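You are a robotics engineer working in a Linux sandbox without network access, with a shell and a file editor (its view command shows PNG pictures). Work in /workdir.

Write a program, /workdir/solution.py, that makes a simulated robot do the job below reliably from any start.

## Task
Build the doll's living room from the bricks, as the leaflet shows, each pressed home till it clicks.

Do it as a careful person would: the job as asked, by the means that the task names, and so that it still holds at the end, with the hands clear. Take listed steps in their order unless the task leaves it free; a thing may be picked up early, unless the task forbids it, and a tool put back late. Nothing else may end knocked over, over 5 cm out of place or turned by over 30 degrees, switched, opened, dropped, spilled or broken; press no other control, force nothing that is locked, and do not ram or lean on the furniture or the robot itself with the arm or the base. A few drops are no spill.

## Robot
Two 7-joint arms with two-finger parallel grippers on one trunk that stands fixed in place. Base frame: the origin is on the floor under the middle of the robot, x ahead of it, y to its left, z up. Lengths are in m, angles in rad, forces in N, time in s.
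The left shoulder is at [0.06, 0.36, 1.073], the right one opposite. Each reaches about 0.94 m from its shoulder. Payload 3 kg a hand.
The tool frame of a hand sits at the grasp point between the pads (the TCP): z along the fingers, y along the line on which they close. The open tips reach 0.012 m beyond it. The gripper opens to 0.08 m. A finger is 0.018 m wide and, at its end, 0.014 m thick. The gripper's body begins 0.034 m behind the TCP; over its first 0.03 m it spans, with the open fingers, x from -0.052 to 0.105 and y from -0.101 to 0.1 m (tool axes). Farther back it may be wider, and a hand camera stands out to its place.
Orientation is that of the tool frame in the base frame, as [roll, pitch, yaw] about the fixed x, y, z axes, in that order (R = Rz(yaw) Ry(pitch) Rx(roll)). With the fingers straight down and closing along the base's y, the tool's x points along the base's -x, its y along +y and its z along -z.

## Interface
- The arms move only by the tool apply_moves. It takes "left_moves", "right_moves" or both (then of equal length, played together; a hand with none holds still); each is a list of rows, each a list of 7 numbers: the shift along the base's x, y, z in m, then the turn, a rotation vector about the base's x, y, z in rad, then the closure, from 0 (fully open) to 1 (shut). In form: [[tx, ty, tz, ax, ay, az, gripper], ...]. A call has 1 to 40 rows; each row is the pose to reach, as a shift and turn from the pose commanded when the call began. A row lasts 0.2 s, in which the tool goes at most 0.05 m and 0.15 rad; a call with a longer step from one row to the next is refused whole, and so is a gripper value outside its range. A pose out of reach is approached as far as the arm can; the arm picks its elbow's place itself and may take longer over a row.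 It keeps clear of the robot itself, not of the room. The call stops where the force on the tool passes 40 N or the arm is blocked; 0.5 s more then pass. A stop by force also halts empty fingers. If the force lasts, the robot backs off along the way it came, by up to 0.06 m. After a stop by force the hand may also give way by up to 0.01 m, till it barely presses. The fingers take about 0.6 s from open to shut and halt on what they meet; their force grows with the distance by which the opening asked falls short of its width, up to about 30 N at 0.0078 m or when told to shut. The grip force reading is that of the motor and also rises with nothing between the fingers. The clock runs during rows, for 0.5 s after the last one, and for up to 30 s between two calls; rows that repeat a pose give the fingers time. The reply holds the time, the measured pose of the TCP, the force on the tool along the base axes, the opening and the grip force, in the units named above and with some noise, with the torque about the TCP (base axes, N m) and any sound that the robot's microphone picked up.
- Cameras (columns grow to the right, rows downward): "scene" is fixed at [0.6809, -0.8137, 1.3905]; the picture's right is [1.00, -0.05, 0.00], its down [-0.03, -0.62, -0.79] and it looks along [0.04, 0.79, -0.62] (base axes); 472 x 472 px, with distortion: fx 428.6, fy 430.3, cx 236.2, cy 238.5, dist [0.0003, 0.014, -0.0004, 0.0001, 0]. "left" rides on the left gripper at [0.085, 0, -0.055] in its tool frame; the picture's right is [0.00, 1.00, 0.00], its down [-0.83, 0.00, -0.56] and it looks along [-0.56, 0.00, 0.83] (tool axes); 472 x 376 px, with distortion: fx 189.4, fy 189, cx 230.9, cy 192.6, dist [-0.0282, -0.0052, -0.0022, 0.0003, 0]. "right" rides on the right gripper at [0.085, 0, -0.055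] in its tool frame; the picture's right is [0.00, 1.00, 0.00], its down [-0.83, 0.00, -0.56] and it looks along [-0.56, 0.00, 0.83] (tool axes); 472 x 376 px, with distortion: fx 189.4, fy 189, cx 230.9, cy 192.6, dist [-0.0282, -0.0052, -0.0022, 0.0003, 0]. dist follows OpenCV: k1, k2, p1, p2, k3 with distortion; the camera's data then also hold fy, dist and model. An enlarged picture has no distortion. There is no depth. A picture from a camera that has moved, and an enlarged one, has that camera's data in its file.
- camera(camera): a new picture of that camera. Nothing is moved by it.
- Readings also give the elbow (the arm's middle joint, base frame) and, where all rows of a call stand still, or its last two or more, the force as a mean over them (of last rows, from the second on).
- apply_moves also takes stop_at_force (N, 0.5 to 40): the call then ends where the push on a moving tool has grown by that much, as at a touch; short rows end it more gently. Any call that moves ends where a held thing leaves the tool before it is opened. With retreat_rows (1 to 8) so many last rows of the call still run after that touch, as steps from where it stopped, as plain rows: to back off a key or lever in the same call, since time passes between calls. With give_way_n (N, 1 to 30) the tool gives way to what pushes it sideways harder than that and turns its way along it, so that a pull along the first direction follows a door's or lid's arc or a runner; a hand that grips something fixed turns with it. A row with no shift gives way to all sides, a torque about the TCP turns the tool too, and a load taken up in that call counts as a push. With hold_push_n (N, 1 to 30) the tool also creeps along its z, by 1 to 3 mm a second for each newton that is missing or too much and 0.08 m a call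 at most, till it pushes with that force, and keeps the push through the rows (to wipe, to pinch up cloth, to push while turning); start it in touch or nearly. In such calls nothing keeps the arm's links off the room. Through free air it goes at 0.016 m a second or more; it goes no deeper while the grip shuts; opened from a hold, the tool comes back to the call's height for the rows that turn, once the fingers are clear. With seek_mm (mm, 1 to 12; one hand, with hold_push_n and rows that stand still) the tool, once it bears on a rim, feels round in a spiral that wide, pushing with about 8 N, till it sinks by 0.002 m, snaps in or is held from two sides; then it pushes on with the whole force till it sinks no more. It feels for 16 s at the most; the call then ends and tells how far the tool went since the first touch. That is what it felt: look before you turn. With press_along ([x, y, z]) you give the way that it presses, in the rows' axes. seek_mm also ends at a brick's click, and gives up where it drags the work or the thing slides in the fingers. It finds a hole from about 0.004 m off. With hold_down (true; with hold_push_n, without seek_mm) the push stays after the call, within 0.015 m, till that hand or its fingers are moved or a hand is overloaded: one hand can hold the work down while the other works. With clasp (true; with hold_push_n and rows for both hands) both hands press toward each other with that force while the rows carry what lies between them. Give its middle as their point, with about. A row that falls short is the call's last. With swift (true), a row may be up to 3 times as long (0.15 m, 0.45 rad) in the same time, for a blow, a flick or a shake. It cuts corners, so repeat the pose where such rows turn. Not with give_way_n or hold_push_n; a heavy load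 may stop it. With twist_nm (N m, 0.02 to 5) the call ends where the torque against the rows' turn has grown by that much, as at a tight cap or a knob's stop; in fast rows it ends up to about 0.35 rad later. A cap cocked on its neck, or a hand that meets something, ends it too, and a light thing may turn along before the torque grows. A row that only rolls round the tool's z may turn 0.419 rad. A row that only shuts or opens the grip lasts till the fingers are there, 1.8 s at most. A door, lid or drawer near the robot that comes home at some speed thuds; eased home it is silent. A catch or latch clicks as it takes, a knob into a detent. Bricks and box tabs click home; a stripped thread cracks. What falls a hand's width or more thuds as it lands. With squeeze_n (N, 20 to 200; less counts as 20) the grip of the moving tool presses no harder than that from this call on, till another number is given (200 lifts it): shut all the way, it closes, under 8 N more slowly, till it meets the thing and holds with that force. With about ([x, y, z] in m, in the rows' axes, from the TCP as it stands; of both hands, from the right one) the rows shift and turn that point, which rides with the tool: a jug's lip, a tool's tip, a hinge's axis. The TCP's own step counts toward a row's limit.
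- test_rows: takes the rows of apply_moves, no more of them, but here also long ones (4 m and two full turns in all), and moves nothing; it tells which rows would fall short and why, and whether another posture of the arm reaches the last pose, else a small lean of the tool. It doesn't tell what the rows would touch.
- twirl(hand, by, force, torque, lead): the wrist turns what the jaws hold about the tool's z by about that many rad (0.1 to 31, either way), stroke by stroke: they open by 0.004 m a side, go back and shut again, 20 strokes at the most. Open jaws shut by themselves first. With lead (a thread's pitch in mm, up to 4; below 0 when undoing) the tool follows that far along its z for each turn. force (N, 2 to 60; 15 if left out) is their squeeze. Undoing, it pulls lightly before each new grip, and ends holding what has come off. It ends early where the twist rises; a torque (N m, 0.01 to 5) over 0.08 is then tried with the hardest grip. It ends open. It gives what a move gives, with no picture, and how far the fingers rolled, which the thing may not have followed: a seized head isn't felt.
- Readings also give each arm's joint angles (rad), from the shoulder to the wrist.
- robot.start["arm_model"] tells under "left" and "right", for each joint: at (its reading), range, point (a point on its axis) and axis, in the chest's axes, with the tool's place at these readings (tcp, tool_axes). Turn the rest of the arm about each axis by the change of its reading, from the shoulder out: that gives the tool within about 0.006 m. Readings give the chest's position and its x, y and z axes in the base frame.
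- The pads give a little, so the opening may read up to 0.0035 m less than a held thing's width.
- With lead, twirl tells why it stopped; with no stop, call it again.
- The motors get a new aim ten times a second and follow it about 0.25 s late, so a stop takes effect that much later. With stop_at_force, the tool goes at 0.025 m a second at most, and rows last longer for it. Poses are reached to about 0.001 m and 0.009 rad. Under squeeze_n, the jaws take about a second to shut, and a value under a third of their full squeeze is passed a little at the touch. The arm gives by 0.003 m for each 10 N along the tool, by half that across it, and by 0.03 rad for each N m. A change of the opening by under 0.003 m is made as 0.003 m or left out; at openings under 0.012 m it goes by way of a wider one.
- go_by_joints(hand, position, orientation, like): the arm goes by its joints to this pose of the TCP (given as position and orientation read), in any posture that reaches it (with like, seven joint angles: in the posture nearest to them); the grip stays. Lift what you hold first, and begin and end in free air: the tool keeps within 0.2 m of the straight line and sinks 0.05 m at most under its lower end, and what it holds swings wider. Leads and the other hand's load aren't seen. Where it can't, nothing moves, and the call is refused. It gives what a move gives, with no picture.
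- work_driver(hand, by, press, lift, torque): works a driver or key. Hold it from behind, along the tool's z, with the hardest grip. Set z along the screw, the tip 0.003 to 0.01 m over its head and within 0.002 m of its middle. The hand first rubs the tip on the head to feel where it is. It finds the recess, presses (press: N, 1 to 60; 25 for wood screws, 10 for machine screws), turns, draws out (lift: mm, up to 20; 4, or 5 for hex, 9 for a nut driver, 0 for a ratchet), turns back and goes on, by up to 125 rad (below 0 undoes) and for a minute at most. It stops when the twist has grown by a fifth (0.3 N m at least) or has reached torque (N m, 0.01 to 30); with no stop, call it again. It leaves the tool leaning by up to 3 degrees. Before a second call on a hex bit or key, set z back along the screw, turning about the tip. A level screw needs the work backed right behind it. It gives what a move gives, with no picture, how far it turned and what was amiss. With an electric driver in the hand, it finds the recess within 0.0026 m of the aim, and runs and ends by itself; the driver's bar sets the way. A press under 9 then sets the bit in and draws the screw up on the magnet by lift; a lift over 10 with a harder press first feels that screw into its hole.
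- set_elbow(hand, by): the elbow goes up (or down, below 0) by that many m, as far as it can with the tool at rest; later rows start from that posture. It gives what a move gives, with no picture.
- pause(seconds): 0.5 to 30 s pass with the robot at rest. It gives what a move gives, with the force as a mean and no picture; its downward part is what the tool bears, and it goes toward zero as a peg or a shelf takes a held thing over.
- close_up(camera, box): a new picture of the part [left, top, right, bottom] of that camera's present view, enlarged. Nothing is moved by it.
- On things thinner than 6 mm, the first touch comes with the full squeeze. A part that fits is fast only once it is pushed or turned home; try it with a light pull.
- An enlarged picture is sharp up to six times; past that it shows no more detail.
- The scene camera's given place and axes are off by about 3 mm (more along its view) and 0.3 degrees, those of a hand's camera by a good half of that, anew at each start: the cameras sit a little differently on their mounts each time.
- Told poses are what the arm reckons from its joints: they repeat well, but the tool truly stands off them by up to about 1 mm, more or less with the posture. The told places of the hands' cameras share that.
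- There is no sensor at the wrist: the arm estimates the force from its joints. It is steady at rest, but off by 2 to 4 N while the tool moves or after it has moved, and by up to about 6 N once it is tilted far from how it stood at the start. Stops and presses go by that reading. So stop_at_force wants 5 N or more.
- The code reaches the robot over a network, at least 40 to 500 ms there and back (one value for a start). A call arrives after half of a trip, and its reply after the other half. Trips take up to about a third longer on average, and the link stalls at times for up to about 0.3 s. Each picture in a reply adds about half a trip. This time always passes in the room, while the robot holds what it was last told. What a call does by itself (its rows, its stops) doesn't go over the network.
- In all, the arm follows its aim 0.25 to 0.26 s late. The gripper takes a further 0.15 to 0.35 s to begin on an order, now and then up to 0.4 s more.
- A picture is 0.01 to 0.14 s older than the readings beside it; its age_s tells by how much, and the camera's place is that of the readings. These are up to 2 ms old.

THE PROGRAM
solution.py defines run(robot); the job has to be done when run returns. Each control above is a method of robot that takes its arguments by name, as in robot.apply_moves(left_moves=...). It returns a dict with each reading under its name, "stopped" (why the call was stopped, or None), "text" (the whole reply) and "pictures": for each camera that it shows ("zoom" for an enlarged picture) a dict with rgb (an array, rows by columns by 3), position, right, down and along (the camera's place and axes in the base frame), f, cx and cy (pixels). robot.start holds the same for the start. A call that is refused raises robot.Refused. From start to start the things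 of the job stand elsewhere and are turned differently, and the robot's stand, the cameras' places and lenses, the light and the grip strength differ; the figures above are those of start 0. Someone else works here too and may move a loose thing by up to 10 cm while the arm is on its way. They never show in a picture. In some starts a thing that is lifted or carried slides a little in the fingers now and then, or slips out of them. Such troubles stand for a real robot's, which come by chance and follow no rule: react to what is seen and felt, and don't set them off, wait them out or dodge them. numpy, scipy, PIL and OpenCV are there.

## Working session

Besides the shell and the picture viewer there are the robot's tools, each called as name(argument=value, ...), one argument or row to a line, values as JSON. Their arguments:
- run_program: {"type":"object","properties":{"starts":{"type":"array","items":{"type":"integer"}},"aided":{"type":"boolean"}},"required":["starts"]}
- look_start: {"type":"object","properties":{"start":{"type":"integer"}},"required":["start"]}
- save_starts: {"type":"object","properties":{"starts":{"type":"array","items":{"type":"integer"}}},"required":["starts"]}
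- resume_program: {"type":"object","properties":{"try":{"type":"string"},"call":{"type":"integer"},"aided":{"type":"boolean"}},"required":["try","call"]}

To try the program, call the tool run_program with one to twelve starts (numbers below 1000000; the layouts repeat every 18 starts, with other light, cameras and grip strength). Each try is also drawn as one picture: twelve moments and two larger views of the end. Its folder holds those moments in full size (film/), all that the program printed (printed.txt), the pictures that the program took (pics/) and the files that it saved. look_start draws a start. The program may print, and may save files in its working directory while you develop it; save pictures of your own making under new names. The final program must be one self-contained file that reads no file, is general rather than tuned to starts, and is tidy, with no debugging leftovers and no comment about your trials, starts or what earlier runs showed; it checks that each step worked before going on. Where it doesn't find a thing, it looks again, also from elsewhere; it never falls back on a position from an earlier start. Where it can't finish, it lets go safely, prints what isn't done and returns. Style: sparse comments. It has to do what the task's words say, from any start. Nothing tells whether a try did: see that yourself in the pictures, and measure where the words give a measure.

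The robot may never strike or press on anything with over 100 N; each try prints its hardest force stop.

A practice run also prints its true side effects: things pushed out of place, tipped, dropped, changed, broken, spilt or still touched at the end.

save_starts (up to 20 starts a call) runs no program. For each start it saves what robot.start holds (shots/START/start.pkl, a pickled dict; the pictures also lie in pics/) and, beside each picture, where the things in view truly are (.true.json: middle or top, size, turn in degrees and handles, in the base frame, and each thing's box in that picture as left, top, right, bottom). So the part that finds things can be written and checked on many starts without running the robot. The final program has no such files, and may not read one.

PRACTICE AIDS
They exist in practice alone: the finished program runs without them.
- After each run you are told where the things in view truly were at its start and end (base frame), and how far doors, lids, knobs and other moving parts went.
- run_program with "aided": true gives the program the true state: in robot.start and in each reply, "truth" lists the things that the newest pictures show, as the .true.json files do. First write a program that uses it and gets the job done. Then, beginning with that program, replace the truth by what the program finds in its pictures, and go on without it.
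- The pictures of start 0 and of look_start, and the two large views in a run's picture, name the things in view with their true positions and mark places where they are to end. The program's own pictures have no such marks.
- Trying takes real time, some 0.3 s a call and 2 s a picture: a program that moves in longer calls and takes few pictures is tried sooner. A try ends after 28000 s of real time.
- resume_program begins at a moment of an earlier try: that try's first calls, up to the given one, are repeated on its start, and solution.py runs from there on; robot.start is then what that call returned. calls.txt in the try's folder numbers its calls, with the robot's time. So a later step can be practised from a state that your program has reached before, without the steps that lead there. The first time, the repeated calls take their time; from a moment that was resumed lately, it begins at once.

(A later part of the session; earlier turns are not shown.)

```bash
cd /workdir && cat src/35_stray.py src/40_hand.py
```

```text
VOXEL = 0.002
HUNT_RADIUS = 0.06
EDGE_WEIGHT = 8
ASKEW = (0.0015, 0.0015, 0.0015, 0.04, 0.04, 0.04)
Sight = namedtuple("Sight", "view cover gain shown ridges")


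def skin(kind, step):
    """Points spread over a piece's faces, and for each its outward normal times the area that it stands for."""
    half = np.append(half_size(kind), kind.height / 2)
    counts = np.ceil(2 * half / step).astype(int)
    cells = (np.argwhere(np.ones(counts)) + 0.5) / counts * 2 - 1
    points, normals = [], []
    for axis, side in itertools.product(range(3), (-1, 1)):
        face = cells[cells[:, axis] == cells[0, axis]]
        face[:, axis] = side
        normal = np.tile(np.eye(3)[axis] * side * 4 * half.prod() / half[axis] / len(face), (len(face), 1))
        if kind.round:
            face[:, :2] *= np.sqrt(1 - face[:, 1::-1] ** 2 / 2)
            normal = (normal if axis == 2 else face * (1, 1, 0) * np.abs(normal).max()) * np.pi / 4
        points.append(face * half + (0, 0, half[2]))
        normals.append(normal)
    return np.vstack(points), np.vstack(normals)


def wires(kind):
    """Points along a piece's edges and stud holes, their tangents, and the normals of the two faces that meet there."""
    up, rows = np.array([0, 0, 1.0]), []
    corners = at_height(outline(kind), 0)
    sides = np.roll(corners, -1, 0) - corners
    lengths = np.linalg.norm(sides, axis=1)
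    normals = np.cross(sides, up) / lengths[:, None]
    for i, (corner, side) in enumerate(zip(corners, sides)):
        count = max(int(lengths[i] / 0.005), 1)
        for share, top in itertools.product((np.arange(count) + 0.5) / count, (0, 1)):
            rows.append((corner + share * side + top * kind.height * up, side / lengths[i], normals[i], (2 * top - 1) * up))
            if not (top or kind.round):
                rows.append((corner + share * side - WALL * normals[i], side / lengths[i], -up, -up))
        for height in () if kind.round else np.arange(0.003, kind.height, 0.005):
            rows.append((corner + height * up, up, normals[i], normals[i - 1]))
    rings = [(centre, HOLE_R, full_height(kind), up) for centre in stud_centres(kind)]
    for centre, radius, height, normal in rings + [(*ring, 0, -up) for ring in underside_rings(kind)]:
        for out in at_height(circle(max(int(radius / 0.0008), 6)), 0):
            rows.append((np.append(centre, height) + radius * out, np.cross(up, out), normal, normal))
    return np.array(rows).transpose(1, 0, 2)


class Hunt:
    """Looks around a place for a piece in any pose, by its edges and by colour that the known things don't account for.

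    A guess is a row of x, y, height over first touch, and a rotation vector, for the piece's middle.
    """

    def __init__(self, kind, place, known, floor):
        self.kind, self.known, self.floor = kind, known, floor
        self.place, self.middle = np.array([*place[:2], floor]), np.array([0, 0, kind.height / 2])
        self.solids = [solid for part in known for solid in solids_of(*part, studs=False) if apart(solid.frame, pose(place)) < 0.25]
        reach = HUNT_RADIUS + np.linalg.norm(half_size(kind)) + 0.005
        self.origin = self.place - (reach, reach, 0)
        self.shape = np.ceil(np.array([2 * reach, 2 * reach, 0.1]) / VOXEL).astype(int)
        self.ground = np.zeros(self.shape[:2])
        for other, T in known:
            layer = np.zeros(self.ground.shape, np.uint8)
            paint(layer, ((carry(T, at_height(outline(other), 0)) - self.origin) / VOXEL - 0.5)[:, 1::-1], 1)
            height = T[2, 3] - floor + other.height + 0.7 * STUD_H * other.studs
            self.ground = np.maximum(self.ground, height * cv2.erode(layer, np.ones((3, 3))))
        points, normals = skin(kind, 0.006)
        self.skin, self.normals = points - self.middle, normals / (np.linalg.norm(normals, axis=1).sum() / 4)
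        points, self.tangents, *self.faces = wires(kind)
        self.wire = points - self.middle
        self.sights = []

    def add(self, view, plan, cover):
        voxels = self.origin + VOXEL * (np.argwhere(np.ones(self.shape)) + 0.5)
        gain = cv2.GaussianBlur(plan.surprise(self.kind.colour, self.known), (0, 0), 1.2)
        gain = sample(gain, plan.cast(voxels).reshape(self.shape[0], -1, 2)).ravel()
        shown = ~hidden(voxels, view.eye, self.solids, 0.002)
        ridges = np.array([cv2.GaussianBlur(ridge, (0, 0), 1.3) for ridge in view.ridges])
        self.sights.append(Sight(view, cover + self.solids, gain * shown, shown, ridges))

    def voxel(self, points):
        cells = np.moveaxis(((points - self.origin) / VOXEL).astype(int), -1, 0)
        return np.ravel_multi_index(cells, self.shape, mode="clip")

    def weigh(self, guesses, by_edges=True):
        """For each guess the piece's middle, how well the colours suit it, and how well the edges do."""
        R = Rotation.from_rotvec(guesses[:, 3:]).as_matrix()
        turned = R.transpose(0, 2, 1)
        wire = self.wire @ turned + at_height(guesses[:, :2], 0)[:, None]
        points = self.skin @ turned + at_height(guesses[:, :2], 0)[:, None]
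        touch = [(self.ground.flat[self.voxel(p) // self.shape[2]] - p[..., 2]).max(1) for p in (wire, points)]
        lift = at_height(np.zeros((len(R), 2)), self.floor + np.maximum(*touch) + guesses[:, 2])
        middles, wire = at_height(guesses[:, :2], lift[:, 2]), wire + lift[:, None]
        faces_at, wire_at, tangents = self.voxel(points + lift[:, None]), self.voxel(wire), self.tangents @ turned
        colour, edges = np.zeros((2, len(R)))
        for view, _, gain, shown, ridges in self.sights:
            toward = view.eye - middles
            toward = np.einsum("ni,nij->nj", toward / np.linalg.norm(toward, axis=1, keepdims=True), R)
            colour += (np.maximum(toward @ self.normals.T, 0) * gain[faces_at]).sum(1)
            if by_edges:
                uv = view.project(wire)
                along = view.project(wire + 1e-4 * tangents) - uv
                way = np.round(np.arctan2(-along[..., 0], along[..., 1]) * 8 / np.pi).astype(int) % 8
                uv = np.clip(np.round(uv).astype(int), 0, view.size - 1)
                seen = shown[wire_at] & (np.maximum(*(toward @ face.T for face in self.faces)) > 0.1)
                edges += ((ridges[way, uv[..., 1], uv[..., 0]] - 0.06) * seen).mean(1)
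        return middles, colour / len(self.sights), edges / len(self.sights)

    def climb(self, guesses, sizes, edge_weight, random):
        """Improves each guess by random steps of these sizes."""
        for size in sizes:
            steps = size * random.normal(size=(10, len(guesses), 6)) * (0.005, 0.005, 0.003, 0.15, 0.15, 0.25)
            steps *= random.random(steps.shape) < 0.6
            steps[0] = 0
            tries = np.tile(guesses, (10, 1))
            steps = steps.reshape(tries.shape)
            tries[:, 3:] = (Rotation.from_rotvec(steps[:, 3:]) * Rotation.from_rotvec(tries[:, 3:])).as_rotvec()
            tries[:, :3] += steps[:, :3]
            tries[:, 2] = np.clip(tries[:, 2], -0.003, 0.03)
            _, colour, edges = self.weigh(tries, edge_weight > 0)
            guesses = tries[(colour + edge_weight * edges).reshape(10, -1).argmax(0) * len(guesses) + np.arange(len(guesses))]
        return guesses

    def candidates(self):
        """The few likeliest poses, each with how well the colours suit it."""
        random, found = np.random.default_rng(0), []

        def scatter(centres, radius, count, face):
            xy = centres[random.integers(len(centres), size=count), :2] + random.uniform(-radius, radius, (count, 2))
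            tilts = random.normal(size=(count, 3)) * (0.4, 0.4, 0) * random.integers(2, size=(count, 1))
            turns = Rotation.from_rotvec(tilts) * Rotation.from_euler("z", random.uniform(0, 2 * np.pi, (count, 1))) * face
            return np.column_stack([xy, np.maximum(random.uniform(-0.06, 0.025, count), 0), turns.as_rotvec()])

        def best(guesses, count, edge_weight):
            _, colour, edges = self.weigh(guesses, edge_weight > 0)
            return guesses[np.argsort(-colour - edge_weight * edges)[:count]]

        for face in Rotation.from_rotvec(np.pi / 2 * np.array([(0, 0, 0), (1, 0, 0), (0, 1, 0), (2, 0, 0)])):
            rough = self.climb(best(scatter(self.place[None], HUNT_RADIUS, 4000, face), 20, 0), np.geomspace(1, 0.3, 8), 0, random)
            guesses = np.vstack([rough, best(scatter(rough, 0.005, 4000, face), 25, EDGE_WEIGHT)])
            found.append(self.climb(guesses, np.geomspace(0.9, 0.08, 22), EDGE_WEIGHT, random))
        found = best(np.vstack(found), 60, EDGE_WEIGHT)
        distinct, hull = [], hull_points(self.kind)
        for guess, middle, colour, _ in zip(found, *self.weigh(found)):
            T = pose(middle, guess[3:]) @ pose(-self.middle)
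            if all(cdist(carry(T, hull), carry(other, hull)).min(1).max() > 0.004 for other, _ in distinct):
                distinct.append((T, colour))
        return distinct[:6]

    def find(self):
        """The pose that the pictures bear out best, the share of its edges seen, and how much new colour it explains."""
        tries = []
        for T, colour in self.candidates():
            steps, seen, due = [], 0, 0
            for view, cover, *_ in self.sights:
                found, score = fit(view, alone(self.kind), T, ASKEW, (0.002, 0.002, 0), 0.03, cover=cover)
                length = Edges(view, alone(self.kind), found, cover).weights.sum() * view.pixel_size(T[:3, 3])
                seen, due = seen + score * length, due + length
                steps.append(np.append((inverse(T) @ found)[:3, 3], turn_of(inverse(T) @ found)))
            step = np.mean(steps, 0)
            merit = (seen - 0.45 * due) / (len(self.sights) * 2 * half_size(self.kind).sum()) + 0.5 * colour
            tries.append((merit, T @ pose(step[:3], step[3:]), seen / max(due, 1e-9), colour))
        return max(tries, key=lambda t: t[0])[1:]


TIP = 0.012
FULL_GAP = 0.08
LENS_AT = (0.085, 0, -0.055)
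GIVE_UP, GIVE_OUT = 0.00064, 0.00013
DOWN = pose(turn=(0, np.pi, 0))


class Setback(Exception):
    """A step went wrong and has to be tried anew."""


def hand_solids(tool, gap):
    """The fingers and the underside of the gripper's body."""
    fingers = [Solid(tool @ pose((0, side * (gap + inner + outer) / 2, z)), np.array([half, (outer - inner) / 2]), length, False)
               for side in (-1, 1) for inner, outer, z, length, half in
               ((0.0003, 0.014, -0.007, 0.019, 0.009), (0.008, 0.022, -0.02, 0.015, 0.01), (0.014, 0.03, -0.04, 0.022, 0.011))]
    return fingers + [Solid(tool @ pose((-0.01, 0, -0.064)), np.array([0.04, 0.1]), 0.03, False)]


def hand_points(tool, gap):
    faces = [carry(s.frame, at_height(grid(s.half, 0.005), s.height)) for s in hand_solids(tool, gap)[:-1]]
    body = grid((0.0785, 0.101), 0.008) + [0.0265, 0]
    return np.vstack(faces + [carry(tool, at_height(body, -0.034)), carry(tool, at_height(body[::3], -0.064))])


def distances(points, solids):
    """How near each point comes to the solids when it is brought straight down to where it is."""
    least = np.ones(len(points))
    for solid in solids:
        p = (points - solid.frame[:3, 3]) @ solid.frame[:3, :3]
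        beside = np.linalg.norm(p[:, :2], axis=1) - solid.half[0] if solid.round else (np.abs(p[:, :2]) - solid.half).max(1)
        least = np.minimum(least, np.maximum(beside, p[:, 2] - solid.height))
    return least


def clearance(points, solids):
    return distances(points, solids).min()


def raised(T, height):
    return shifted(T, (0, 0, max(height - T[2, 3], 0)))


class Ear:
    """Counts the pieces that are fast: one more for each click, one less for each pop."""

    def __init__(self):
        self.fast = 0

    def listen(self, reply):
        heard = " ".join(line for line in reply["text"].splitlines() if line.startswith("heard"))
        self.fast += heard.count("click") - heard.count("pop")


class Hand:
    """One arm with its gripper and camera."""

    def __init__(self, robot, name, ear):
        self.robot, self.name, self.ear = robot, name, ear
        self.side = 1 if name == "left" else -1
        self.shoulder = np.array(robot.start["chest position"]) + [0.06, 0.36 * self.side, 0]
        self.skew = np.zeros(3)
        self.read(robot.start)
        self.aim, self.gap = self.pose, FULL_GAP
        self.lens = View(robot.start["pictures"][name])
        self.mount = pose(LENS_AT, turn_of(inverse(self.pose) @ self.lens.told))
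        self.fix, self.lift = np.eye(4), 0.0
        self.balance = mat_colour(self.lens)
        self.load = None

    def read(self, reply):
        self.ear.listen(reply)
        turn = Rotation.from_euler("xyz", reply[self.name + "_orientation"]).as_rotvec()
        self.pose = pose(reply[self.name + "_position"] + self.skew, turn)
        self.force = np.array(reply[self.name + "_contact_force"])
        self.opening = reply[self.name + "_opening"]

    def here(self):
        """The measured place with the turn last asked for; chasing the measured turn makes the wrist hunt."""
        astray = np.linalg.norm(turn_of(self.pose @ inverse(self.aim))) > 0.02
        return pose(self.pose[:3, 3], turn_of(self.pose if astray else self.aim))

    def mid_heading(self, T):
        """The heading at which the last joint is in the middle of its range."""
        x, y = T[:2, 3] - self.shoulder[:2]
        return np.arctan2(y, x) - self.side * np.pi / 4

    def heading(self, T):
        return self.mid_heading(T) + wrap(yaw_of(T @ DOWN) - self.mid_heading(T))

    def slack(self, T):
        """How much farther the arm could stretch at this pose."""
        along = T[:3, 2]
        out = T[:3, 3] - 0.207 * along - self.shoulder
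        across = out - (out @ along) * along
        return 0.707 - np.linalg.norm(out - 0.088 * across / np.linalg.norm(across))

    def reaches(self, T):
        return self.slack(T) > 0 and abs(self.heading(T) - self.mid_heading(T)) < 2.75

    def within_reach(self, T):
        back = np.append(self.shoulder[:2] - T[:2, 3], 0)
        return shifted(T, back / np.linalg.norm(back) * max(-1.1 * self.slack(T), 0))

    def path(self, goal, step):
        ends = np.array([[*T[:3, 3], self.heading(T), *turn_of(level((0, 0, 0), -self.heading(T)) @ T @ DOWN)]
                         for T in (self.aim, goal)])
        way = ends[1] - ends[0]
        need = max(np.linalg.norm(way[:3]) / step, (abs(way[3]) + np.linalg.norm(way[4:])) / 0.14)
        count = int(need) + (3 if need > 1 else 1)
        pace = np.minimum(np.minimum(np.arange(count), np.arange(count)[::-1]) + 1, 2.5)
        return [level(q[:3], q[3]) @ pose(turn=q[4:]) @ DOWN for q in ends[0] + np.outer(pace.cumsum() / pace.sum(), way)]

    def play(self, poses, **options):
        rows = [[*(T[:3, 3] - self.aim[:3, 3]), *turn_of(T @ inverse(self.aim)), 1 - self.gap / FULL_GAP] for T in poses]
        reply = self.robot.apply_moves(**{self.name + "_moves": np.array(rows).tolist()}, **options)
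        self.read(reply)
        self.aim = self.pose if reply["stopped"] else poses[-1]
        return reply["stopped"]

    def move(self, goal, step=0.04, **options):
        """Goes straight to goal; false if a touch that was asked for ended the move."""
        poses, stopped = self.path(goal, step), None
        while poses and not stopped:
            stopped, poses = self.play(poses[:20], **options), poses[20:]
        self.aim = self.here()
        if stopped and not ("stop_at_force" in options and "asked" in stopped):
            raise Setback(stopped)
        return not stopped

    def rise(self, height):
        if self.pose[2, 3] < height - 0.005:
            self.move(raised(self.aim, height), 0.02)

    def travel(self, goal, height):
        """Goes to goal, keeping at least this high on the way across."""
        self.rise(height)
        self.move(raised(goal, height))
        if goal[2, 3] < height - 0.003:
            self.move(goal, 0.02)

    def feel(self, goal):
        """Goes slowly toward goal; true if something was touched before."""
        return not self.move(goal, 0.005, stop_at_force=7)

    def nudge(self, shift, yaw=0.0, step=0.002):
        self.move(level(self.aim[:3, 3] + shift, yaw) @ pose(turn=turn_of(self.aim)), step)

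    def set_gap(self, gap):
        self.gap = min(gap, FULL_GAP)
        self.play([self.aim] * 3)
        self.aim = self.here()

    def press(self, lead, most):
        """Goes down by lead, pushes harder and harder till it clicks, and eases off; true if the push made it sink."""
        fast, rest, start = self.ear.fast, self.force[2], self.aim
        out = start[:2, 3] - self.shoulder[:2]
        give = np.append(GIVE_OUT * out / np.linalg.norm(out), GIVE_UP)
        stopped = lead > 0 and self.play(self.path(shifted(start, (0, 0, -lead)), 0.002))
        touch = self.pose[2, 3]
        while not stopped and self.ear.fast == fast and start[2, 3] - self.aim[2, 3] < 0.04:
            missing = most - (self.force[2] - rest)
            if missing < 2:
                break
            stopped = self.play(self.path(shifted(self.aim, -min(missing, 8) * give), 0.002))
        sank = touch - self.pose[2, 3] > 0.0006
        if not stopped:
            self.move(self.here(), 0.004)
        return sank

    def seek(self):
        """Feels round for the studs with the held piece; true if it has found them."""
        before = self.pose[2, 3]
        stopped = self.play([self.aim] * 3, seek_mm=2.5, hold_push_n=18, press_along=[0, 0, -1])
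        self.aim = self.pose
        return before - self.pose[2, 3] > 0.0008 or "sank" in (stopped or "")

    def look(self, point=None, half=0.06):
        """A picture, enlarged to this half width around point if one is given."""
        if point is None:
            reply = self.robot.camera(camera=self.name)
        else:
            seen = carry(self.lens.told @ inverse(self.pose @ self.mount), point)
            size = self.lens.size * min(half / self.lens.pixel_size(seen) / self.lens.size[0], 0.5)
            middle = np.clip(self.lens.project(seen), size, self.lens.size - size)
            reply = self.robot.close_up(camera=self.name, box=[int(v) for v in (*(middle - size), *(middle + size))])
        self.ear.listen(reply)
        view = View(reply["pictures"][self.name if point is None else "zoom"], self.fix, self.lift)
        tool = view.told @ inverse(self.mount)
        self.skew = self.skew + tool[:3, 3] - self.pose[:3, 3]
        self.pose = tool
        self.aim = self.here()
        return view

    def adjust(self, fix, lift):
        self.fix, self.lift = fix, self.lift + lift
        self.skew = self.skew + (0, 0, lift)
        self.pose, self.aim = (shifted(T, (0, 0, lift)) for T in (self.pose, self.aim))

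    def cover(self):
        return hand_solids(self.pose, self.opening)
```

```bash
cd /workdir && cat src/50_scene.py; cat debug_tail.py
```

```text
TABLE_GUESS = 0.75
LOOK_OUTS = ((0.72, 0.26), (0.7, 0.08), (0.72, 0.44), (0.56, 0.26), (0.8, 0.3))
ON_MAT = (0.01, 0.01, 0.001, 0.003, 0.003, 0.3)
FREE = (0.01, 0.01, 0.01, 0.02, 0.02, 0.1)
BESIDE = (0.003, 0.003, 0.0003, 0.02, 0.02, 0.02)
IN_GRIP = (0.002, 0.002, 0.0015, 0.004, 0.004, 0.05)
SLID = (0.002, 0.01, 0.01, 0.3, 0.01, 0.05)


def near(piece, others, within):
    return any(apart(piece.T, other.T) < within for other in others)


def block(kind, T):
    return Solid(T, half_size(kind), full_height(kind), kind.round)


class Scene:
    """What is known of the mat, the model on its plate and the loose pieces."""

    def __init__(self):
        self.floor = TABLE_GUESS
        self.plate = None
        self.parts = alone(BASE)
        self.loose = []
        self.strays = []
        self.mat = np.zeros((0, 2))

    def on_floor(self, T):
        return level((*T[:2, 3], self.floor), yaw_of(T))

    def top(self):
        heights = [frame[2, 3] + full_height(kind) for kind, frame in self.parts]
        return self.floor + max(BRICK + STUD_H, *heights) + 0.04 * bool(self.strays)

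    def known(self):
        return [Piece(kind, self.plate @ frame) for kind, frame in self.parts] + self.loose

    def built(self, plate=None):
        return [block(kind, (self.plate if plate is None else plate) @ frame) for kind, frame in self.parts]

    def topmost(self):
        """The built pieces whose middle nothing stands on."""
        solids = self.built(np.eye(4))
        return [(kind, frame) for kind, frame in self.parts[1:]
                if clearance(carry(frame, [(0, 0, full_height(kind) + 0.001)]), solids) > 0]

    def lying(self, but=None):
        return [block(piece.kind, piece.T) for piece in self.loose if piece is not but]

    def forget(self, kind, T):
        self.loose = [piece for piece in self.loose if piece.kind != kind or apart(piece.T, T) > 0.014]

    def inset(self, xy):
        """How far a point lies inside the mat's edge."""
        return cv2.pointPolygonTest(self.mat.astype(np.float32), (float(xy[0]), float(xy[1])), True)

    def over_plate(self, T):
        return (np.abs((inverse(self.plate) @ T)[:2, 3]) < half_size(BASE) + 0.008).all()

    def cover(self, hand):
        return hand.cover() + (solids_of(hand.load.kind, hand.pose @ hand.load.T) if hand.load else [])

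    def colours(self, hand, view):
        if hand.balance is None:
            hand.balance = mat_colour(view)
        return seen_colours(view, 100 * MAT_RGB if hand.balance is None else hand.balance, self.cover(hand))

    def plan(self, hand, view):
        return Plan(view, *self.colours(hand, view), self.floor, self.mat if len(self.mat) else None)

    def track_plate(self, hand, view, guess, sigma=ON_MAT, shift=0.007, yaw=0.05, least=0.5):
        """Finds the plate near guess; false if the picture's edges or colours don't bear that out."""
        rise = 0.004 * (sigma is FREE)
        T, score = fit(view, self.parts, self.on_floor(guess), sigma, (shift, shift, rise), yaw, cover=self.cover(hand))
        if score < least or colour_misfit(view, self.colours(hand, view)[0], self.parts, T) > 0.02:
            return False
        self.plate = T
        return True

    def spot_plate(self, hand, view):
        """Finds the plate anywhere in a wide picture."""
        plan = self.plan(hand, view)
        if self.plate is None:
            guess = plan.bare_plate()
            if guess is None:
                return False
            self.floor = guess[2, 3]
            if self.track_plate(hand, view, guess, FREE):
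                self.floor = self.plate[2, 3]
            return self.plate is not None
        guess, share = plan.model(self.parts)
        return share > 0.3 and self.track_plate(hand, view, guess, FREE)

    def see_plate(self, hand, view):
        return (self.plate is not None and self.track_plate(hand, view, self.plate)) or self.spot_plate(hand, view)

    def align(self, hand, view):
        """Corrects a picture's place so that the plate, if it shows, lies where it is known to be."""
        known = self.plate
        if self.track_plate(hand, view, known):
            view.frame, self.plate = known @ inverse(self.plate) @ view.frame, known

    def identify(self, hand, view, piece):
        """The piece as its edges show it, and how well they do."""
        kinds, tries = [kind for kind in LOOSE_KINDS if alike(kind, piece.kind)], []
        for kind in kinds:
            ray = view.eye - carry(piece.T, (0, 0, piece.kind.height))
            guess = self.on_floor(shifted(piece.T, ray * (kind.height - piece.kind.height) / ray[2]))
            yaw = np.pi / 4 if kind.nx == kind.ny else 0.3
            T, score = fit(view, alone(kind), guess, ON_MAT, (0.012, 0.012, 0), yaw, cover=hand.cover())
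            if len(kinds) > 1 and not kind.studs:
                score *= blankness(view, kind, T) ** 2
            tries.append((Piece(kind, T), score))
        return max(tries, key=lambda t: t[1])

    def scan(self, hand, view):
        """Brings the list of loose pieces up to date from a wide picture; returns those seen sharply."""
        plan = self.plan(hand, view)
        plan.erase(self.parts, self.plate)
        sharp, vague, kept = [], [], []
        astray = {stray.kind.colour for stray in self.strays}
        for coarse in plan.pieces():
            if coarse.kind.colour in astray and not near(coarse, self.loose, 0.015):
                continue
            piece, score = self.identify(hand, view, coarse)
            likely = self.inset(coarse.T[:2, 3]) > 0 and not self.over_plate(coarse.T)
            if score > (0.6 if likely else 0.75):
                sharp.append(piece)
            elif likely:
                vague.append(piece if score > 0.4 else coarse)
        for old in self.loose:
            if near(old, sharp, 0.02):
                continue
            if near(old, vague, 0.03) or near(old, self.strays, 0.15) or not plan.sees(old.T[:2, 3], np.linalg.norm(half_size(old.kind)) + 0.015):
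                kept.append(old)
            else:
                piece, score = self.identify(hand, view, old)
                sharp += [piece] * int(score > 0.65 and not near(piece, sharp, 0.02))
        self.loose = sharp + kept + [piece for piece in vague if not near(piece, kept, 0.03)]
        return sharp

    def widen_mat(self, hand, view):
        seen = Plan(view, *self.colours(hand, view), self.floor).mat_outline()
        if len(seen):
            self.mat = cv2.convexHull(np.vstack([self.mat, seen]).astype(np.float32))[:, 0].astype(float)

    def see_shift(self, hand, piece):
        """How far beside its known place a piece in any pose shows from here."""
        view, place = hand.look(piece.T[:3, 3], 0.1), pose(piece.T[:3, 3])
        T, score = fit(view, [(piece.kind, inverse(place) @ piece.T)], place, BESIDE, (0.003, 0.003, 0), cover=hand.cover() + self.built())
        return (T - place)[:3, 3] * (score > 0.6)

    def see_load(self, hand, view):
        """Measures how the held piece sits in the fingers; false if it isn't seen there."""
        kind = hand.load.kind
        cover = hand.cover() + self.built()
        guess = hand.pose @ hand.load.T
        T, score = fit(view, alone(kind), guess, SLID, (0.001, 0.003, 0.002), 0.02, cover=cover)
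        if score < 0.75:
            wide = fit(view, alone(kind), guess, SLID, (0.001, 0.012, 0.01), roll=0.45, cover=cover)
            T, score = max((T, score), wide, key=lambda t: t[1])
        moved = inverse(guess) @ T
        if abs(turn_of(moved)[0]) < 0.03:
            # One picture tells distance poorly, so unless the piece has slid what was known counts too.
            start, slid = pose(T[:3, 3], turn_of(guess)), np.linalg.norm(moved[:3, 3]) > 0.003
            T, score = fit(view, alone(kind), start, IN_GRIP, cover=cover, prior=start if slid else guess)
        if score < 0.55:
            return False
        hand.load = hand.load._replace(T=inverse(hand.pose) @ T)
        return True

    def unseen_parts(self, hand, view):
        """The built pieces that should show in this picture and don't."""
        edges = Edges(view, self.parts, self.plate, hand.cover())
        found, due = (np.bincount(edges.owners, w, len(self.parts)) for w in (edges.agreement(self.plate), edges.weights))
        return [kind for (kind, _), a, b in zip(self.parts, found, due) if b > 20 and a < 0.35 * b]

    def see_seat(self, hand, kind, frame):
        """The pose, relative to its seat, of a piece that has been let go there; None if it isn't seen."""
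        seat = self.plate @ frame
        view = hand.look(carry(seat, (0, 0, kind.height / 2)), 0.075)
        T, score = fit(view, self.parts, self.on_floor(self.plate), ON_MAT, (0.005, 0.005, 0), 0.04,
                       cover=hand.cover() + solids_of(kind, seat))
        if score < 0.7:
            raise Setback("the base plate is not seen plainly")
        self.plate, seat = T, T @ frame
        cover = hand.cover() + self.built()
        T, score = fit(view, alone(kind), seat, (0.002, 0.002, 0.004, 0.05, 0.05, 0.05), (0.006, 0.006, 0.005), 0.05, cover=cover)
        return inverse(seat) @ T if score > 0.62 else None


import time as _time, pickle as _pickle, traceback as _tb
_LOG = []
_STATE = []
_T = [0.0, 0]
def _log(*a):
    _LOG.append('%6.1f #%d ' % (_T[0], _T[1]) + ' '.join(str(x) for x in a))
def _six(T):
    return '[%s | %s]' % (' '.join('%.2f' % v for v in T[:3, 3] * 1000), ' '.join('%.2f' % v for v in np.degrees(turn_of(T))))
class _Spy:
    def __init__(self, robot):
        self._r = robot; self.start = robot.start; self.Refused = robot.Refused
    def __getattr__(self, name):
        f = getattr(self._r, name)
        def g(**kw):
            r = f(**kw); _T[1] += 1
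            _T[0] = r.get('time_s', _T[0])
            extra = [l for l in r['text'].split('\n') if l.startswith(('heard', 'stopped'))]
            if name == 'apply_moves':
                h = 'left' if 'left_moves' in kw else 'right'; rows = kw[h + '_moves']
                _log('  mv', h[0], len(rows), np.round(np.array(rows[-1][:3]) * 1000, 1), np.round(np.degrees(rows[-1][3:6]), 1), '->', r[h + '_position'], 'F', r[h + '_contact_force'], 'o', r[h + '_opening'], r[h + '_grasp_force'], {k: v for k, v in kw.items() if 'moves' not in k} or '', extra or '')
            else:
                _log('  ' + name, kw, extra or '')
            return r
        return g
_fit = fit
def fit(view, parts, guess, sigma, *a, **k):
    T, s = _fit(view, parts, guess, sigma, *a, **k)
    import sys
    who = sys._getframe(1).f_code.co_name
    if who not in ('identify', 'find'): _log('    fit', who, parts[0][0].name, _six(inverse(guess) @ T), '%.2f' % s)
    return T, s
_cm = colour_misfit
def colour_misfit(*a):
    v = _cm(*a); _log('    misfit %.4f' % v); return v
_sm = solve_mount
def solve_mount(*a):
    v = _sm(*a); _log('    mount', _six(v[0]), '%.2f' % v[1], 'floor %.4f' % a[2]); return v
def _wrap(cls, name, before=None, after=None):
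    f = getattr(cls, name)
    def g(self, *a, **k):
        if before: _log(name, before(self, *a))
        try:
            v = f(self, *a, **k)
        except Setback as e:
            if not hasattr(e, 'told'): e.told = 1; _log('SETBACK in', name, e)
            raise
        if after: _log('   ', name, '=>', after(self, v, *a))
        return v
    setattr(cls, name, g)
_wrap(Builder, 'add', lambda s, k, seat: '======== %d %s %s' % (20 - len(s.todo), k.name, _six(seat)))
_wrap(Builder, 'pick', lambda s, k, g: '%s %s cost %.2f final %s gap %.3f heading %.0f tilt %.0f' % (g.hand.name, _six(g.piece.T), g.cost, g.final, g.gap, np.degrees(g.hand.heading(g.tool)), np.degrees(tilt_of(g.tool @ DOWN))))
_wrap(Builder, 'slide_plate', lambda s, v: '%s from %s' % (v, _six(s.scene.plate)), lambda s, r, v: _six(s.scene.plate))
for _n in ('reopen', 'put_down', 'set_on', 'recover', 'calibrate', 'take_stock', 'retrieve', 'clear_away', 'make_fast', 'check_model', 'survey', 'withdraw'): _wrap(Builder, _n, lambda s, *a: '')
_wrap(Hand, 'seek', lambda s: '', lambda s, v: v)
_wrap(Hand, 'press', lambda s, *a: str(a), lambda s, v, *a: v)
_wrap(Scene, 'see_load', None, lambda s, v, h, view: '%s %s' % (v, _six(grip_on(h.load.kind) @ h.load.T)))
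_wrap(Builder, 'line_up', None, lambda s, v, h, f: 'off ' + _six(inverse(s.scene.plate @ f) @ h.pose @ h.load.T))
_wrap(Builder, 'contact', None, lambda s, v, *a: v[0].name + _six(v[1] @ DOWN))
_wrap(Scene, 'see_seat', None, lambda s, v, *a: None if v is None else _six(v))
_wrap(Scene, 'identify', None, lambda s, v, h, view, p: '%s %.0f %.0f %.0f z %.1f d %.1f %.2f' % (v[0].kind.name, v[0].T[0, 3] * 1000, v[0].T[1, 3] * 1000, np.degrees(yaw_of(v[0].T)), (v[0].T[2, 3] - s.floor) * 1000, apart(p.T, v[0].T) * 1000, v[1]))
_wrap(Builder, 'locate', lambda s, k, p: '%s %s' % (k.name, p.round(3)), lambda s, v, *a: v and _six(v.T))
_wrap(Builder, 'any_grasp', None, lambda s, g, p: g and '%s cost %.2f w %.3f gap %.3f heading %.0f lean %.0f held %s' % (g.hand.name, g.cost, g.width, g.gap, np.degrees(g.hand.heading(g.tool)), np.degrees(np.arcsin(g.tool[2, 0])), _six(inverse(g.tool) @ p.T)))
_wrap(Scene, 'see_shift', None, lambda s, v, *a: (v * 1000).round(1))
_HUNTS = []
_find = Hunt.find
def _find2(self):
    t = _time.time(); v = _find(self); _log('    hunt', _six(v[0]), 'tilt %.0f z %.1f score %.2f worth %.2f t %.0f' % (np.degrees(tilt_of(v[0])), (v[0][2, 3] - self.floor) * 1000, v[1], v[2], _time.time() - t))
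    _HUNTS.append(dict(calls=[s['call'] for s in _STATE[-3:]], kind=self.kind.name, place=self.place, found=v)); return v
Hunt.find = _find2
INJECT = 1
_RNG = np.random.default_rng()
_bring = Builder.bring
_DONE = {}
def _bring2(self, hand, seat):
    n = len(self.todo)
    if _DONE.get(n, 0) < 1 and _RNG.random() < INJECT * (0.25 if n > 14 else 0.6):
        _DONE[n] = _DONE.get(n, 0) + 1
        kind, held, width = hand.load
        frame = self.way_round(hand, kind, seat, inverse(held), width + 0.008)
        goal = raised(self.hovering(hand, frame), self.safe_height(hand))
        hand.rise(self.safe_height(hand))
        mode = _RNG.choice(['path', 'seat', 'any', 'tilt'], p=[0.4, 0.1, 0.3, 0.2] if kind.height == BRICK else [0.5, 0.15, 0.35, 0])
        if mode == 'any':
            goal = hand.within_reach(level((*carry(self.scene.plate, (_RNG.uniform(max(-0.075, 0.69 - self.scene.plate[0, 3]), 0.075), hand.side * _RNG.uniform(-0.03, 0.11), 0))[:2], goal[2, 3]), -hand.side * _RNG.uniform(0, 3)) @ DOWN)
        if mode == 'tilt':
            goal = upright((0.8, 0.2 * hand.side, self.scene.floor + 0.075), -hand.side * _RNG.uniform(1.9, 2.6)) @ pose(turn=(0, 1.1, 0))
            goal = hand.within_reach(goal); hand.travel(raised(goal, self.scene.floor + 0.15), self.scene.floor + 0.15)
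        poses = hand.path(goal, 0.04)
        far = [i for i, T in enumerate(poses) if apart(T, goal) < 0.16]
        cut = len(poses) - 1 if mode != 'path' else max(_RNG.choice(far) - 2, 0)
        poses = (poses + [goal] * 3)[:cut + 4]
        if len(poses) > 22:
            hand.play(poses[:-12]); cut -= len(poses) - 12; poses = poses[-12:]
        rows = [[*(T[:3, 3] - hand.aim[:3, 3]), *turn_of(T @ inverse(hand.aim)), 1 if i < cut else 1 - min(width + 0.014, 0.08) / FULL_GAP] for i, T in enumerate(poses)]
        hand.read(hand.robot.apply_moves(**{hand.name + '_moves': np.array(rows).tolist()}))
        hand.aim = hand.pose; hand.set_gap(0)
        _log('INJECTED', mode)
        raise Setback('injected drop')
    _DONE[n] = 1
    return _bring(self, hand, seat)
Builder.bring = _bring2
_look = Hand.look
_B = []
def _look2(self, *a, **k):
    v = _look(self, *a, **k); s = _B[0].scene
    _STATE.append(dict(call=_T[1], hand=self.name, fix=self.fix, lift=self.lift, pose=self.pose, opening=self.opening, balance=self.balance, load=self.load and (self.load.kind.name, *self.load[1:]), plate=s.plate, floor=s.floor, mat=s.mat, n=len(s.parts), loose=[(p.kind.name, *p[1:]) for p in s.loose]))
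    return v
Hand.look = _look2
_init = Builder.__init__
def _init2(self, robot):
    _B.append(self); _init(self, robot)
Builder.__init__ = _init2
_run = run
def run(robot):
    np.set_printoptions(suppress=True, linewidth=200)
    t = _time.time()
    try:
        _run(_Spy(robot))
    except Exception:
        _log(_tb.format_exc()); print(_tb.format_exc()[-500:])
    print('clicks', _B[0].ear.fast, 'pulled', _B[0].pulled.round(3))
    open('log.txt', 'w').write('\n'.join(_LOG) + '\n'); _pickle.dump(_STATE, open('state.pkl', 'wb')); _pickle.dump(_HUNTS, open('hunts.pkl', 'wb'))
    print('sim %.0f real %.0f' % (_T[0], _time.time() - t))
```

```bash
cd /workdir && sed -n 1,340p src/60_job.py
```

```text
LEANS = np.radians([0, 12, 22, 32, 42])
BACK_LEANS = np.radians([-20, -10])
SPREAD = 0.066
HOVER = STUD_H + 0.0015
ATTEMPTS = 10
Grasp = namedtuple("Grasp", "cost hand piece tool width gap final")
Load = namedtuple("Load", "kind T width")
Seating = namedtuple("Seating", "hand frame fast")


def seat_of(kind, row, column, bricks):
    return pose(((row + (kind.nx - BASE.nx) / 2) * PITCH, ((BASE.ny - kind.ny) / 2 - column) * PITCH, FLAT + bricks * BRICK))


def tips_at(position, heading, lean=0.0):
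    """The tool's pose with the lowest edge of its fingertips at the height of position."""
    return level(np.add(position, (0, 0, TIP * np.cos(lean) + 0.009 * abs(np.sin(lean)))), heading) @ DOWN @ pose(turn=(0, lean, 0))


def grip_on(kind, lean=0.0):
    """The tool's pose in the frame of a piece that it grips across the piece's x."""
    return tips_at((0, 0, 0.0025 if kind.height == FLAT else 0.008), -np.pi / 2, lean)


def tips_on(kind):
    return tips_at((0, 0, full_height(kind)), -np.pi / 2)


def quarter_turn(quarters):
    return level((0, 0, 0), quarters * np.pi / 2)


def upright(position, heading):
    return level(position, heading) @ DOWN


def laying(kind, held):
    """The tool's pose that lays a held piece on the plane z = 0, as nearly upright as the tool can lean."""
    leans = np.linspace(BACK_LEANS[0], LEANS[-1], 32)
    tool = min((tips_at((0, 0, 0.001), 0, lean) for lean in leans), key=lambda tool: tilt_of(tool @ held))
    return shifted(tool, (0, 0, max(-carry(tool @ held, hull_points(kind))[:, 2].min(), 0)))


def pinches(piece):
    """The ways to get a piece in any pose between the pads, as cost, tool and width, the best first."""
    kind, T = piece
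    points, normals = skin(kind, 0.002)
    areas = np.linalg.norm(normals, axis=1)
    middle, found = T @ pose((0, 0, kind.height / 2)), []
    axis = T[:2, 2] if kind.round else T[:2, np.argmin(np.abs(T[2, :2]))]
    for turn, lean in itertools.product(np.radians(np.arange(0, 360, 15)), (*BACK_LEANS, *LEANS)):
        centred = upright(middle[:3, 3], np.arctan2(axis[1], axis[0]) + turn) @ pose(turn=(0, lean, 0))
        held = inverse(centred) @ T
        p, facing = carry(held, points), normals @ held[1, :3] / areas
        tilt = tilt_of(laying(kind, held) @ held)
        for ahead, up in itertools.product(spread(max(np.ptp(p[:, 0]) / 2 - 0.008, 0), 0.005), np.arange(0, 0.044, 0.0015)):
            tool = shifted(centred @ pose((ahead, 0, 0)), (0, 0, up))
            x, y, z = (p - (ahead, 0, 0) - up * centred[2, :3]).T
            swept = (np.abs(x) < 0.009) & (z < TIP)
            if not swept.any() or z.min() < -0.03:
                continue
            low, high = y[swept].min(), y[swept].max()
            touching = [swept & (z > -0.007) & side for side in ((y < low + 0.003) & (facing < -0.6), (y > high - 0.003) & (facing > 0.6))]
            hold = min(areas[side].sum() for side in touching)
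            if hold > 3e-5:
                skew = np.arccos(min(np.abs(facing[side]).max() for side in touching).clip(0, 1))
                cost = tilt * (5 + 20 * np.ptp(p[:, 0])) + 4 * skew + abs(lean) + 40 * abs(ahead) - 20 * up - np.log(min(hold, 2e-4))
                found.append((cost, tool @ pose((0, (low + high) / 2, 0)), high - low))
    return sorted(found, key=lambda pinch: pinch[0])


class Builder:
    def __init__(self, robot):
        self.ear = Ear()
        self.hands = [Hand(robot, "left", self.ear), Hand(robot, "right", self.ear)]
        self.scene = Scene()
        self.todo = [(kind, seat_of(kind, *place)) for _, kind, *place in LEAFLET]
        self.active = None
        self.seating = None
        self.pulled = np.zeros(3)

    # Getting about

    def safe_height(self, hand):
        below = hand.pose[2, 3] - carry(hand.pose @ hand.load.T, hull_points(hand.load.kind))[:, 2].min() if hand.load else 0
        return self.scene.top() + max(below, TIP) + 0.012

    def travel(self, hand, goal, above=None):
        """Takes the hand to goal, or to so much over the safe height above it."""
        if self.active not in (None, hand):
            self.park(self.active)
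        self.active = hand
        hand.travel(goal if above is None else raised(goal, self.safe_height(hand) + above), self.safe_height(hand))

    def park(self, hand):
        hand.gap = 0 if hand.load else FULL_GAP
        hand.travel(upright((0.6, 0.42 * hand.side, self.scene.floor + 0.24), hand.heading(hand.aim)), self.safe_height(hand))

    def look_outs(self, hands):
        for (x, y), hand in itertools.product(LOOK_OUTS, hands):
            self.travel(hand, hand.within_reach(upright((x, y * hand.side, self.scene.floor + 0.23), 0)))
            yield hand, hand.look()

    def find_plate(self, sights):
        """The first of these pictures that shows the plate."""
        for hand, view in sights:
            if self.scene.see_plate(hand, view):
                return view
        raise Setback("the base plate is not to be seen")

    def take_stock(self, hand):
        """Brings plate and pieces up to date, from here if the plate shows."""
        self.scene.scan(hand, self.find_plate(itertools.chain([(hand, hand.look())], self.look_outs([hand]))))

    # Before building

    def survey(self, hand):
        view = self.find_plate(self.look_outs([hand]))
        self.scene.widen_mat(hand, view)
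        self.scene.scan(hand, view)

    def calibrate(self, hand):
        """Measures the camera's mount on the plate, from three sides and by touch."""
        scene = self.scene
        self.make_reachable(hand, *next(job for job in self.todo if job[1][1, 3] * hand.side > 0))
        cameras, sightings = [], []
        for heading in (-np.pi, -np.pi / 2, 0):
            place = scene.plate[:3, 3] + (-0.01, 0.02 * hand.side, 0.12)
            self.travel(hand, hand.within_reach(upright(place, heading * hand.side)))
            view = hand.look(scene.plate[:3, 3], 0.13)
            if not scene.track_plate(hand, view, scene.plate, FREE):
                raise Setback("the base plate has moved")
            cameras.append(view.told)
            sightings.append(inverse(view.frame) @ scene.plate)
        _, spot = self.contact([hand], np.zeros(3))
        floor = scene.plate[2, 3] + self.touch_studs(hand, level(scene.plate[:3, 3], yaw_of(scene.plate)) @ spot)
        hand.rise(self.safe_height(hand))
        fix, misfit = solve_mount(cameras, sightings, floor)
        if misfit > 3.5:
            raise Setback("the views of the base plate disagree")
        hand.adjust(fix, scene.floor - floor)

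    # Sliding the plate

    def serves(self, plate, hand, kind, seat):
        """Whether this hand can press the piece home with the plate there."""
        return hand.slack(plate @ seat @ grip_on(kind)) > 0 and self.scene.inset((plate @ seat)[:2, 3]) > 0.016

    def likely_hand(self, kind, seat):
        sides = {np.sign(p.T[1, 3] - self.scene.plate[1, 3]) for p in self.scene.loose if p.kind == kind}
        side = sides.pop() if len(sides) == 1 else np.sign(seat[1, 3])
        return self.hands[0 if side > 0 else 1]

    def in_the_way(self, shift):
        """The loose pieces that the plate would come too near on this slide."""
        rim = carry(self.scene.plate, at_height(grid(half_size(BASE), 0.008), 0))
        swept = np.vstack([rim + share * shift for share in (0.5, 1)])
        return [piece for piece, solid in zip(self.scene.loose, self.scene.lying())
                if clearance(swept, [solid]) < np.clip(clearance(rim, [solid]) - 0.002, 0.004, 0.012)]

    def make_reachable(self, hand, kind, seat):
        """Slides the plate, if it has to, to where this piece and as many of the next as can be are in reach."""
        scene = self.scene
        jobs = [(hand, kind, seat)] + [(self.likely_hand(*job), *job) for job in self.todo[1:]]

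        def worth(shift):
            corners = [shifted(scene.plate, shift + 0.004 * np.array(d)) for d in ((1, 1, 0), (1, -1, 0), (-1, 0, 0))]
            served = itertools.takewhile(lambda job: all(self.serves(plate, *job) for plate in corners), jobs)
            return len(list(served)) - 20 * np.linalg.norm(shift + self.pulled)

        for _ in range(5):
            if self.serves(scene.plate, hand, kind, seat):
                return
            shifts = [s for s in grid((0.22, 0.15, 0), 0.01) if self.serves(shifted(scene.plate, s), hand, kind, seat)
                      and scene.inset((scene.plate[:3, 3] + s)[:2]) > 0.022]
            if not shifts:
                break
            shift = next((s for s in sorted(shifts, key=worth, reverse=True) if not self.in_the_way(s)), None)
            if shift is None:
                self.clear_away(self.in_the_way(min(shifts, key=np.linalg.norm)))
            else:
                self.slide_plate(shift)
        raise Setback("the base plate can't be brought within reach")

    def contact(self, hands, shift):
        """A hand and its pose, in the plate's frame, with the spread fingers on free studs and able to follow shift."""
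        scene, options = self.scene, []
        for hand, along, across, heading, lean in itertools.product(
                hands, spread(0.032, 0.032), spread(0.048, PITCH), (0, np.pi), LEANS[:-1]):
            spot = tips_at((along, across, full_height(BASE)), heading, lean)
            tool = scene.on_floor(scene.plate) @ spot
            if all(hand.reaches(T) and scene.inset(T[:2, 3]) > 0.016 for T in (tool, shifted(tool, shift))):
                turn = abs(hand.heading(tool) - hand.heading(hand.pose))
                options.append((20 * abs(across) + 40 * abs(along) + 12 * lean + 0.1 * turn + 0.5 * (hand is not self.active), hand, spot))
        for _, hand, spot in sorted(options, key=lambda option: option[0]):
            points = hand_points(scene.on_floor(scene.plate) @ spot, SPREAD)
            if clearance(points, scene.built()[1:] + scene.lying()) > 0.004:
                return hand, spot
        raise Setback("the base plate is out of reach")

    def touch_studs(self, hand, tool):
        """Sets the spread fingers on the plate's studs; returns how much higher than expected they are felt."""
        hand.gap = SPREAD
        self.travel(hand, tool, 0)
        if not hand.feel(shifted(tool, (0, 0, -0.009))) or abs(hand.pose[2, 3] - tool[2, 3]) > 0.007:
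            raise Setback("the base plate is not felt where it was seen")
        return hand.pose[2, 3] - tool[2, 3] - 0.0003

    def slide_plate(self, shift):
        scene = self.scene
        hand, spot = self.contact(self.hands, shift)
        goal = shifted(scene.plate, shift)
        self.watch_plate(hand, spot)
        shift = (goal - scene.plate)[:3, 3] * (1, 1, 0)
        self.touch_studs(hand, scene.on_floor(scene.plate) @ spot)
        hand.move(shifted(hand.aim, shift), 0.008, hold_push_n=6, press_along=[0, 0, -1])
        hand.rise(self.safe_height(hand))
        scene.plate = goal
        self.pulled += shift
        self.watch_plate(hand, spot)

    def watch_plate(self, hand, spot):
        """Finds the plate from above a spot on it."""
        expected = self.scene.plate
        hand.gap = SPREAD
        self.travel(hand, self.scene.on_floor(expected) @ spot, 0.03)
        self.take_stock(hand)
        if apart(expected, self.scene.plate) > 0.015:
            raise Setback("the base plate has moved")

    # Fetching a piece

    def best_grasp(self, hand, piece):
        kind, others = piece.kind, self.scene.built() + self.scene.lying(but=piece)
        others = [solid for solid in others if apart(solid.frame, piece.T) < 0.3]
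        grasps = []
        for quarters, lean, spare in itertools.product(range(4), LEANS, (0.008, 0.004)):
            T = level(piece.T[:3, 3], yaw_of(piece.T)) @ quarter_turn(quarters)
            tool, width = T @ grip_on(kind, lean), 2 * half_size(kind)[quarters % 2]
            if width + 2 * spare > FULL_GAP or not hand.reaches(tool):
                continue
            room = clearance(hand_points(tool, width + 2 * spare), others)
            if room > 0.001:
                square = quarters % 2 == 0 or kind.nx == kind.ny
                final = square and lean == 0
                cost = (3 * (not final) + 2 * lean + 150 * (0.008 - spare) + 300 * max(0.004 - room, 0)
                        + 0.1 * abs(hand.heading(tool) + hand.side * np.pi / 2) + 0.05 * abs(hand.heading(tool) - hand.heading(hand.pose)))
                grasps.append(Grasp(cost, hand, piece._replace(T=T if square else level(T[:3, 3], yaw_of(piece.T))), tool, width, width + 2 * spare, final))
        return min(grasps, key=lambda grasp: grasp.cost, default=None)

    def grasps(self, pieces):
        return list(filter(None, (self.best_grasp(hand, piece) for piece in pieces for hand in self.hands)))

    def choose(self, kind, seat):
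        """The handiest grasp of a piece of this kind, looking around if none is known."""
        scene, sights = self.scene, self.look_outs(self.hands)

        def cost(grasp):
            across = grasp.hand.side * (grasp.tool[1, 3] - scene.plate[1, 3]) < 0
            return (grasp.cost + 20 * (grasp.piece.kind != kind) + 6 * (grasp.hand.side * seat[1, 3] < 0) + 4 * across
                    + apart(grasp.tool, scene.plate))

        while True:
            known = [piece for piece in scene.loose if alike(piece.kind, kind)]
            grasps = self.grasps(known)
            if grasps:
                return min(grasps, key=cost)
            hand, view = next(sights, (None, None))
            if hand is None:
                break
            scene.widen_mat(hand, view)
            scene.see_plate(hand, view)
            scene.scan(hand, view)
        stray = next((piece for piece in known if piece.kind == kind), Piece(kind, scene.plate))
        scene.forget(*stray)
        scene.strays.append(stray)
        raise Setback(f"no {kind.name} is to be had")

    def pick(self, kind, grasp):
        """Looks again from close above, then takes the piece; returns the grasp as it was made."""
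        hand, scene = grasp.hand, self.scene
        for height in (0.055, 0.08, 0.04, 0.1):
            hand.gap = grasp.gap
            self.travel(hand, shifted(grasp.tool, (0, 0, height)), 0)
            sharp = scene.scan(hand, hand.look())
            there = [piece for piece in scene.loose if piece.kind == kind and apart(piece.T, grasp.piece.T) < 0.02]
            if not there:
                break
            if near(there[0], sharp, 0.001):
                grasp = self.best_grasp(hand, there[0])
                if grasp is None:
                    raise Setback(f"the {kind.name} can't be gripped")
                if np.linalg.norm(turn_of(grasp.tool @ inverse(hand.pose))) < 0.35:
                    self.take(grasp)
                    scene.forget(kind, grasp.piece.T)
                    return grasp
        scene.forget(kind, grasp.piece.T)
        scene.strays += there
        raise Setback(f"the {kind.name} is not seen plainly" if there else f"the {kind.name} is no longer there")

    def take(self, grasp, give=0.004):
        """Goes down over the piece and shuts; it may measure so much less than the grasp's width."""
        hand, (kind, T) = grasp.hand, grasp.piece
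        hand.gap = grasp.gap
        hand.move(raised(grasp.tool, max(carry(T, hull_points(kind))[:, 2].max(), T[2, 3] + BRICK + STUD_H) + TIP + 0.008), 0.02)
        if hand.feel(grasp.tool):
            if hand.pose[2, 3] > grasp.tool[2, 3] + 0.002:
                raise Setback("the fingers met something on the way down")
            hand.nudge((0, 0, 0.001))
        hand.set_gap(0)
        if not -give < hand.opening - grasp.width < 0.003:
            hand.set_gap(grasp.gap)
            raise Setback(f"the grip on the {kind.name} missed")
        held = inverse(hand.here()) @ T
        hand.load = Load(kind, shifted(held, (0, -carry(held, (0, 0, kind.height / 2))[1], 0)), hand.opening)

    def release(self, hand):
        hand.set_gap(hand.load.width + 0.0085)
        hand.load = None

    def free_spot(self, hand):
        """The tool's pose at a roomy place nearby where its load can be put down and, if possible, taken up upright."""
        scene, (kind, held, width) = self.scene, hand.load
        laid, others, size = laying(kind, held), scene.built() + scene.lying(), half_size(kind).mean()
        spots = grid((0.36, 0.6, 0), 0.012) + (*hand.pose[:2, 3], scene.floor)
        insets = np.array([scene.inset(spot) for spot in spots]) - half_size(kind).max()
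        rooms = np.minimum.reduce([insets + 0.01, distances(spots, scene.lying()) - size, (distances(spots, scene.built()) - size) / 2.5])
        options = []
        for spot, room in zip(spots[rooms > 0.005], rooms[rooms > 0.005]):
            cost = np.linalg.norm(spot[:2] - hand.pose[:2, 3]) + 15 * max(0.03 - room, 0) + (hand.slack(upright(spot, 0)) < 0.005)
            options += [(cost + 0.06 * abs(turn), spot, turn) for turn in spread(np.pi, np.pi / 4)]
        shadow = carry(laid @ held, skin(kind, 0.008)[0]) * (1, 1, 0)
        for _, spot, turn in sorted(options, key=lambda option: option[0]):
            place = level(spot, hand.heading(hand.aim) + turn)
            if (hand.reaches(place @ laid) and clearance(carry(place, shadow), others) > 0.006
                    and clearance(hand_points(place @ laid, width + 0.01), others) > 0.004):
                return place @ laid
        raise Setback("there is no free place on the mat")
```

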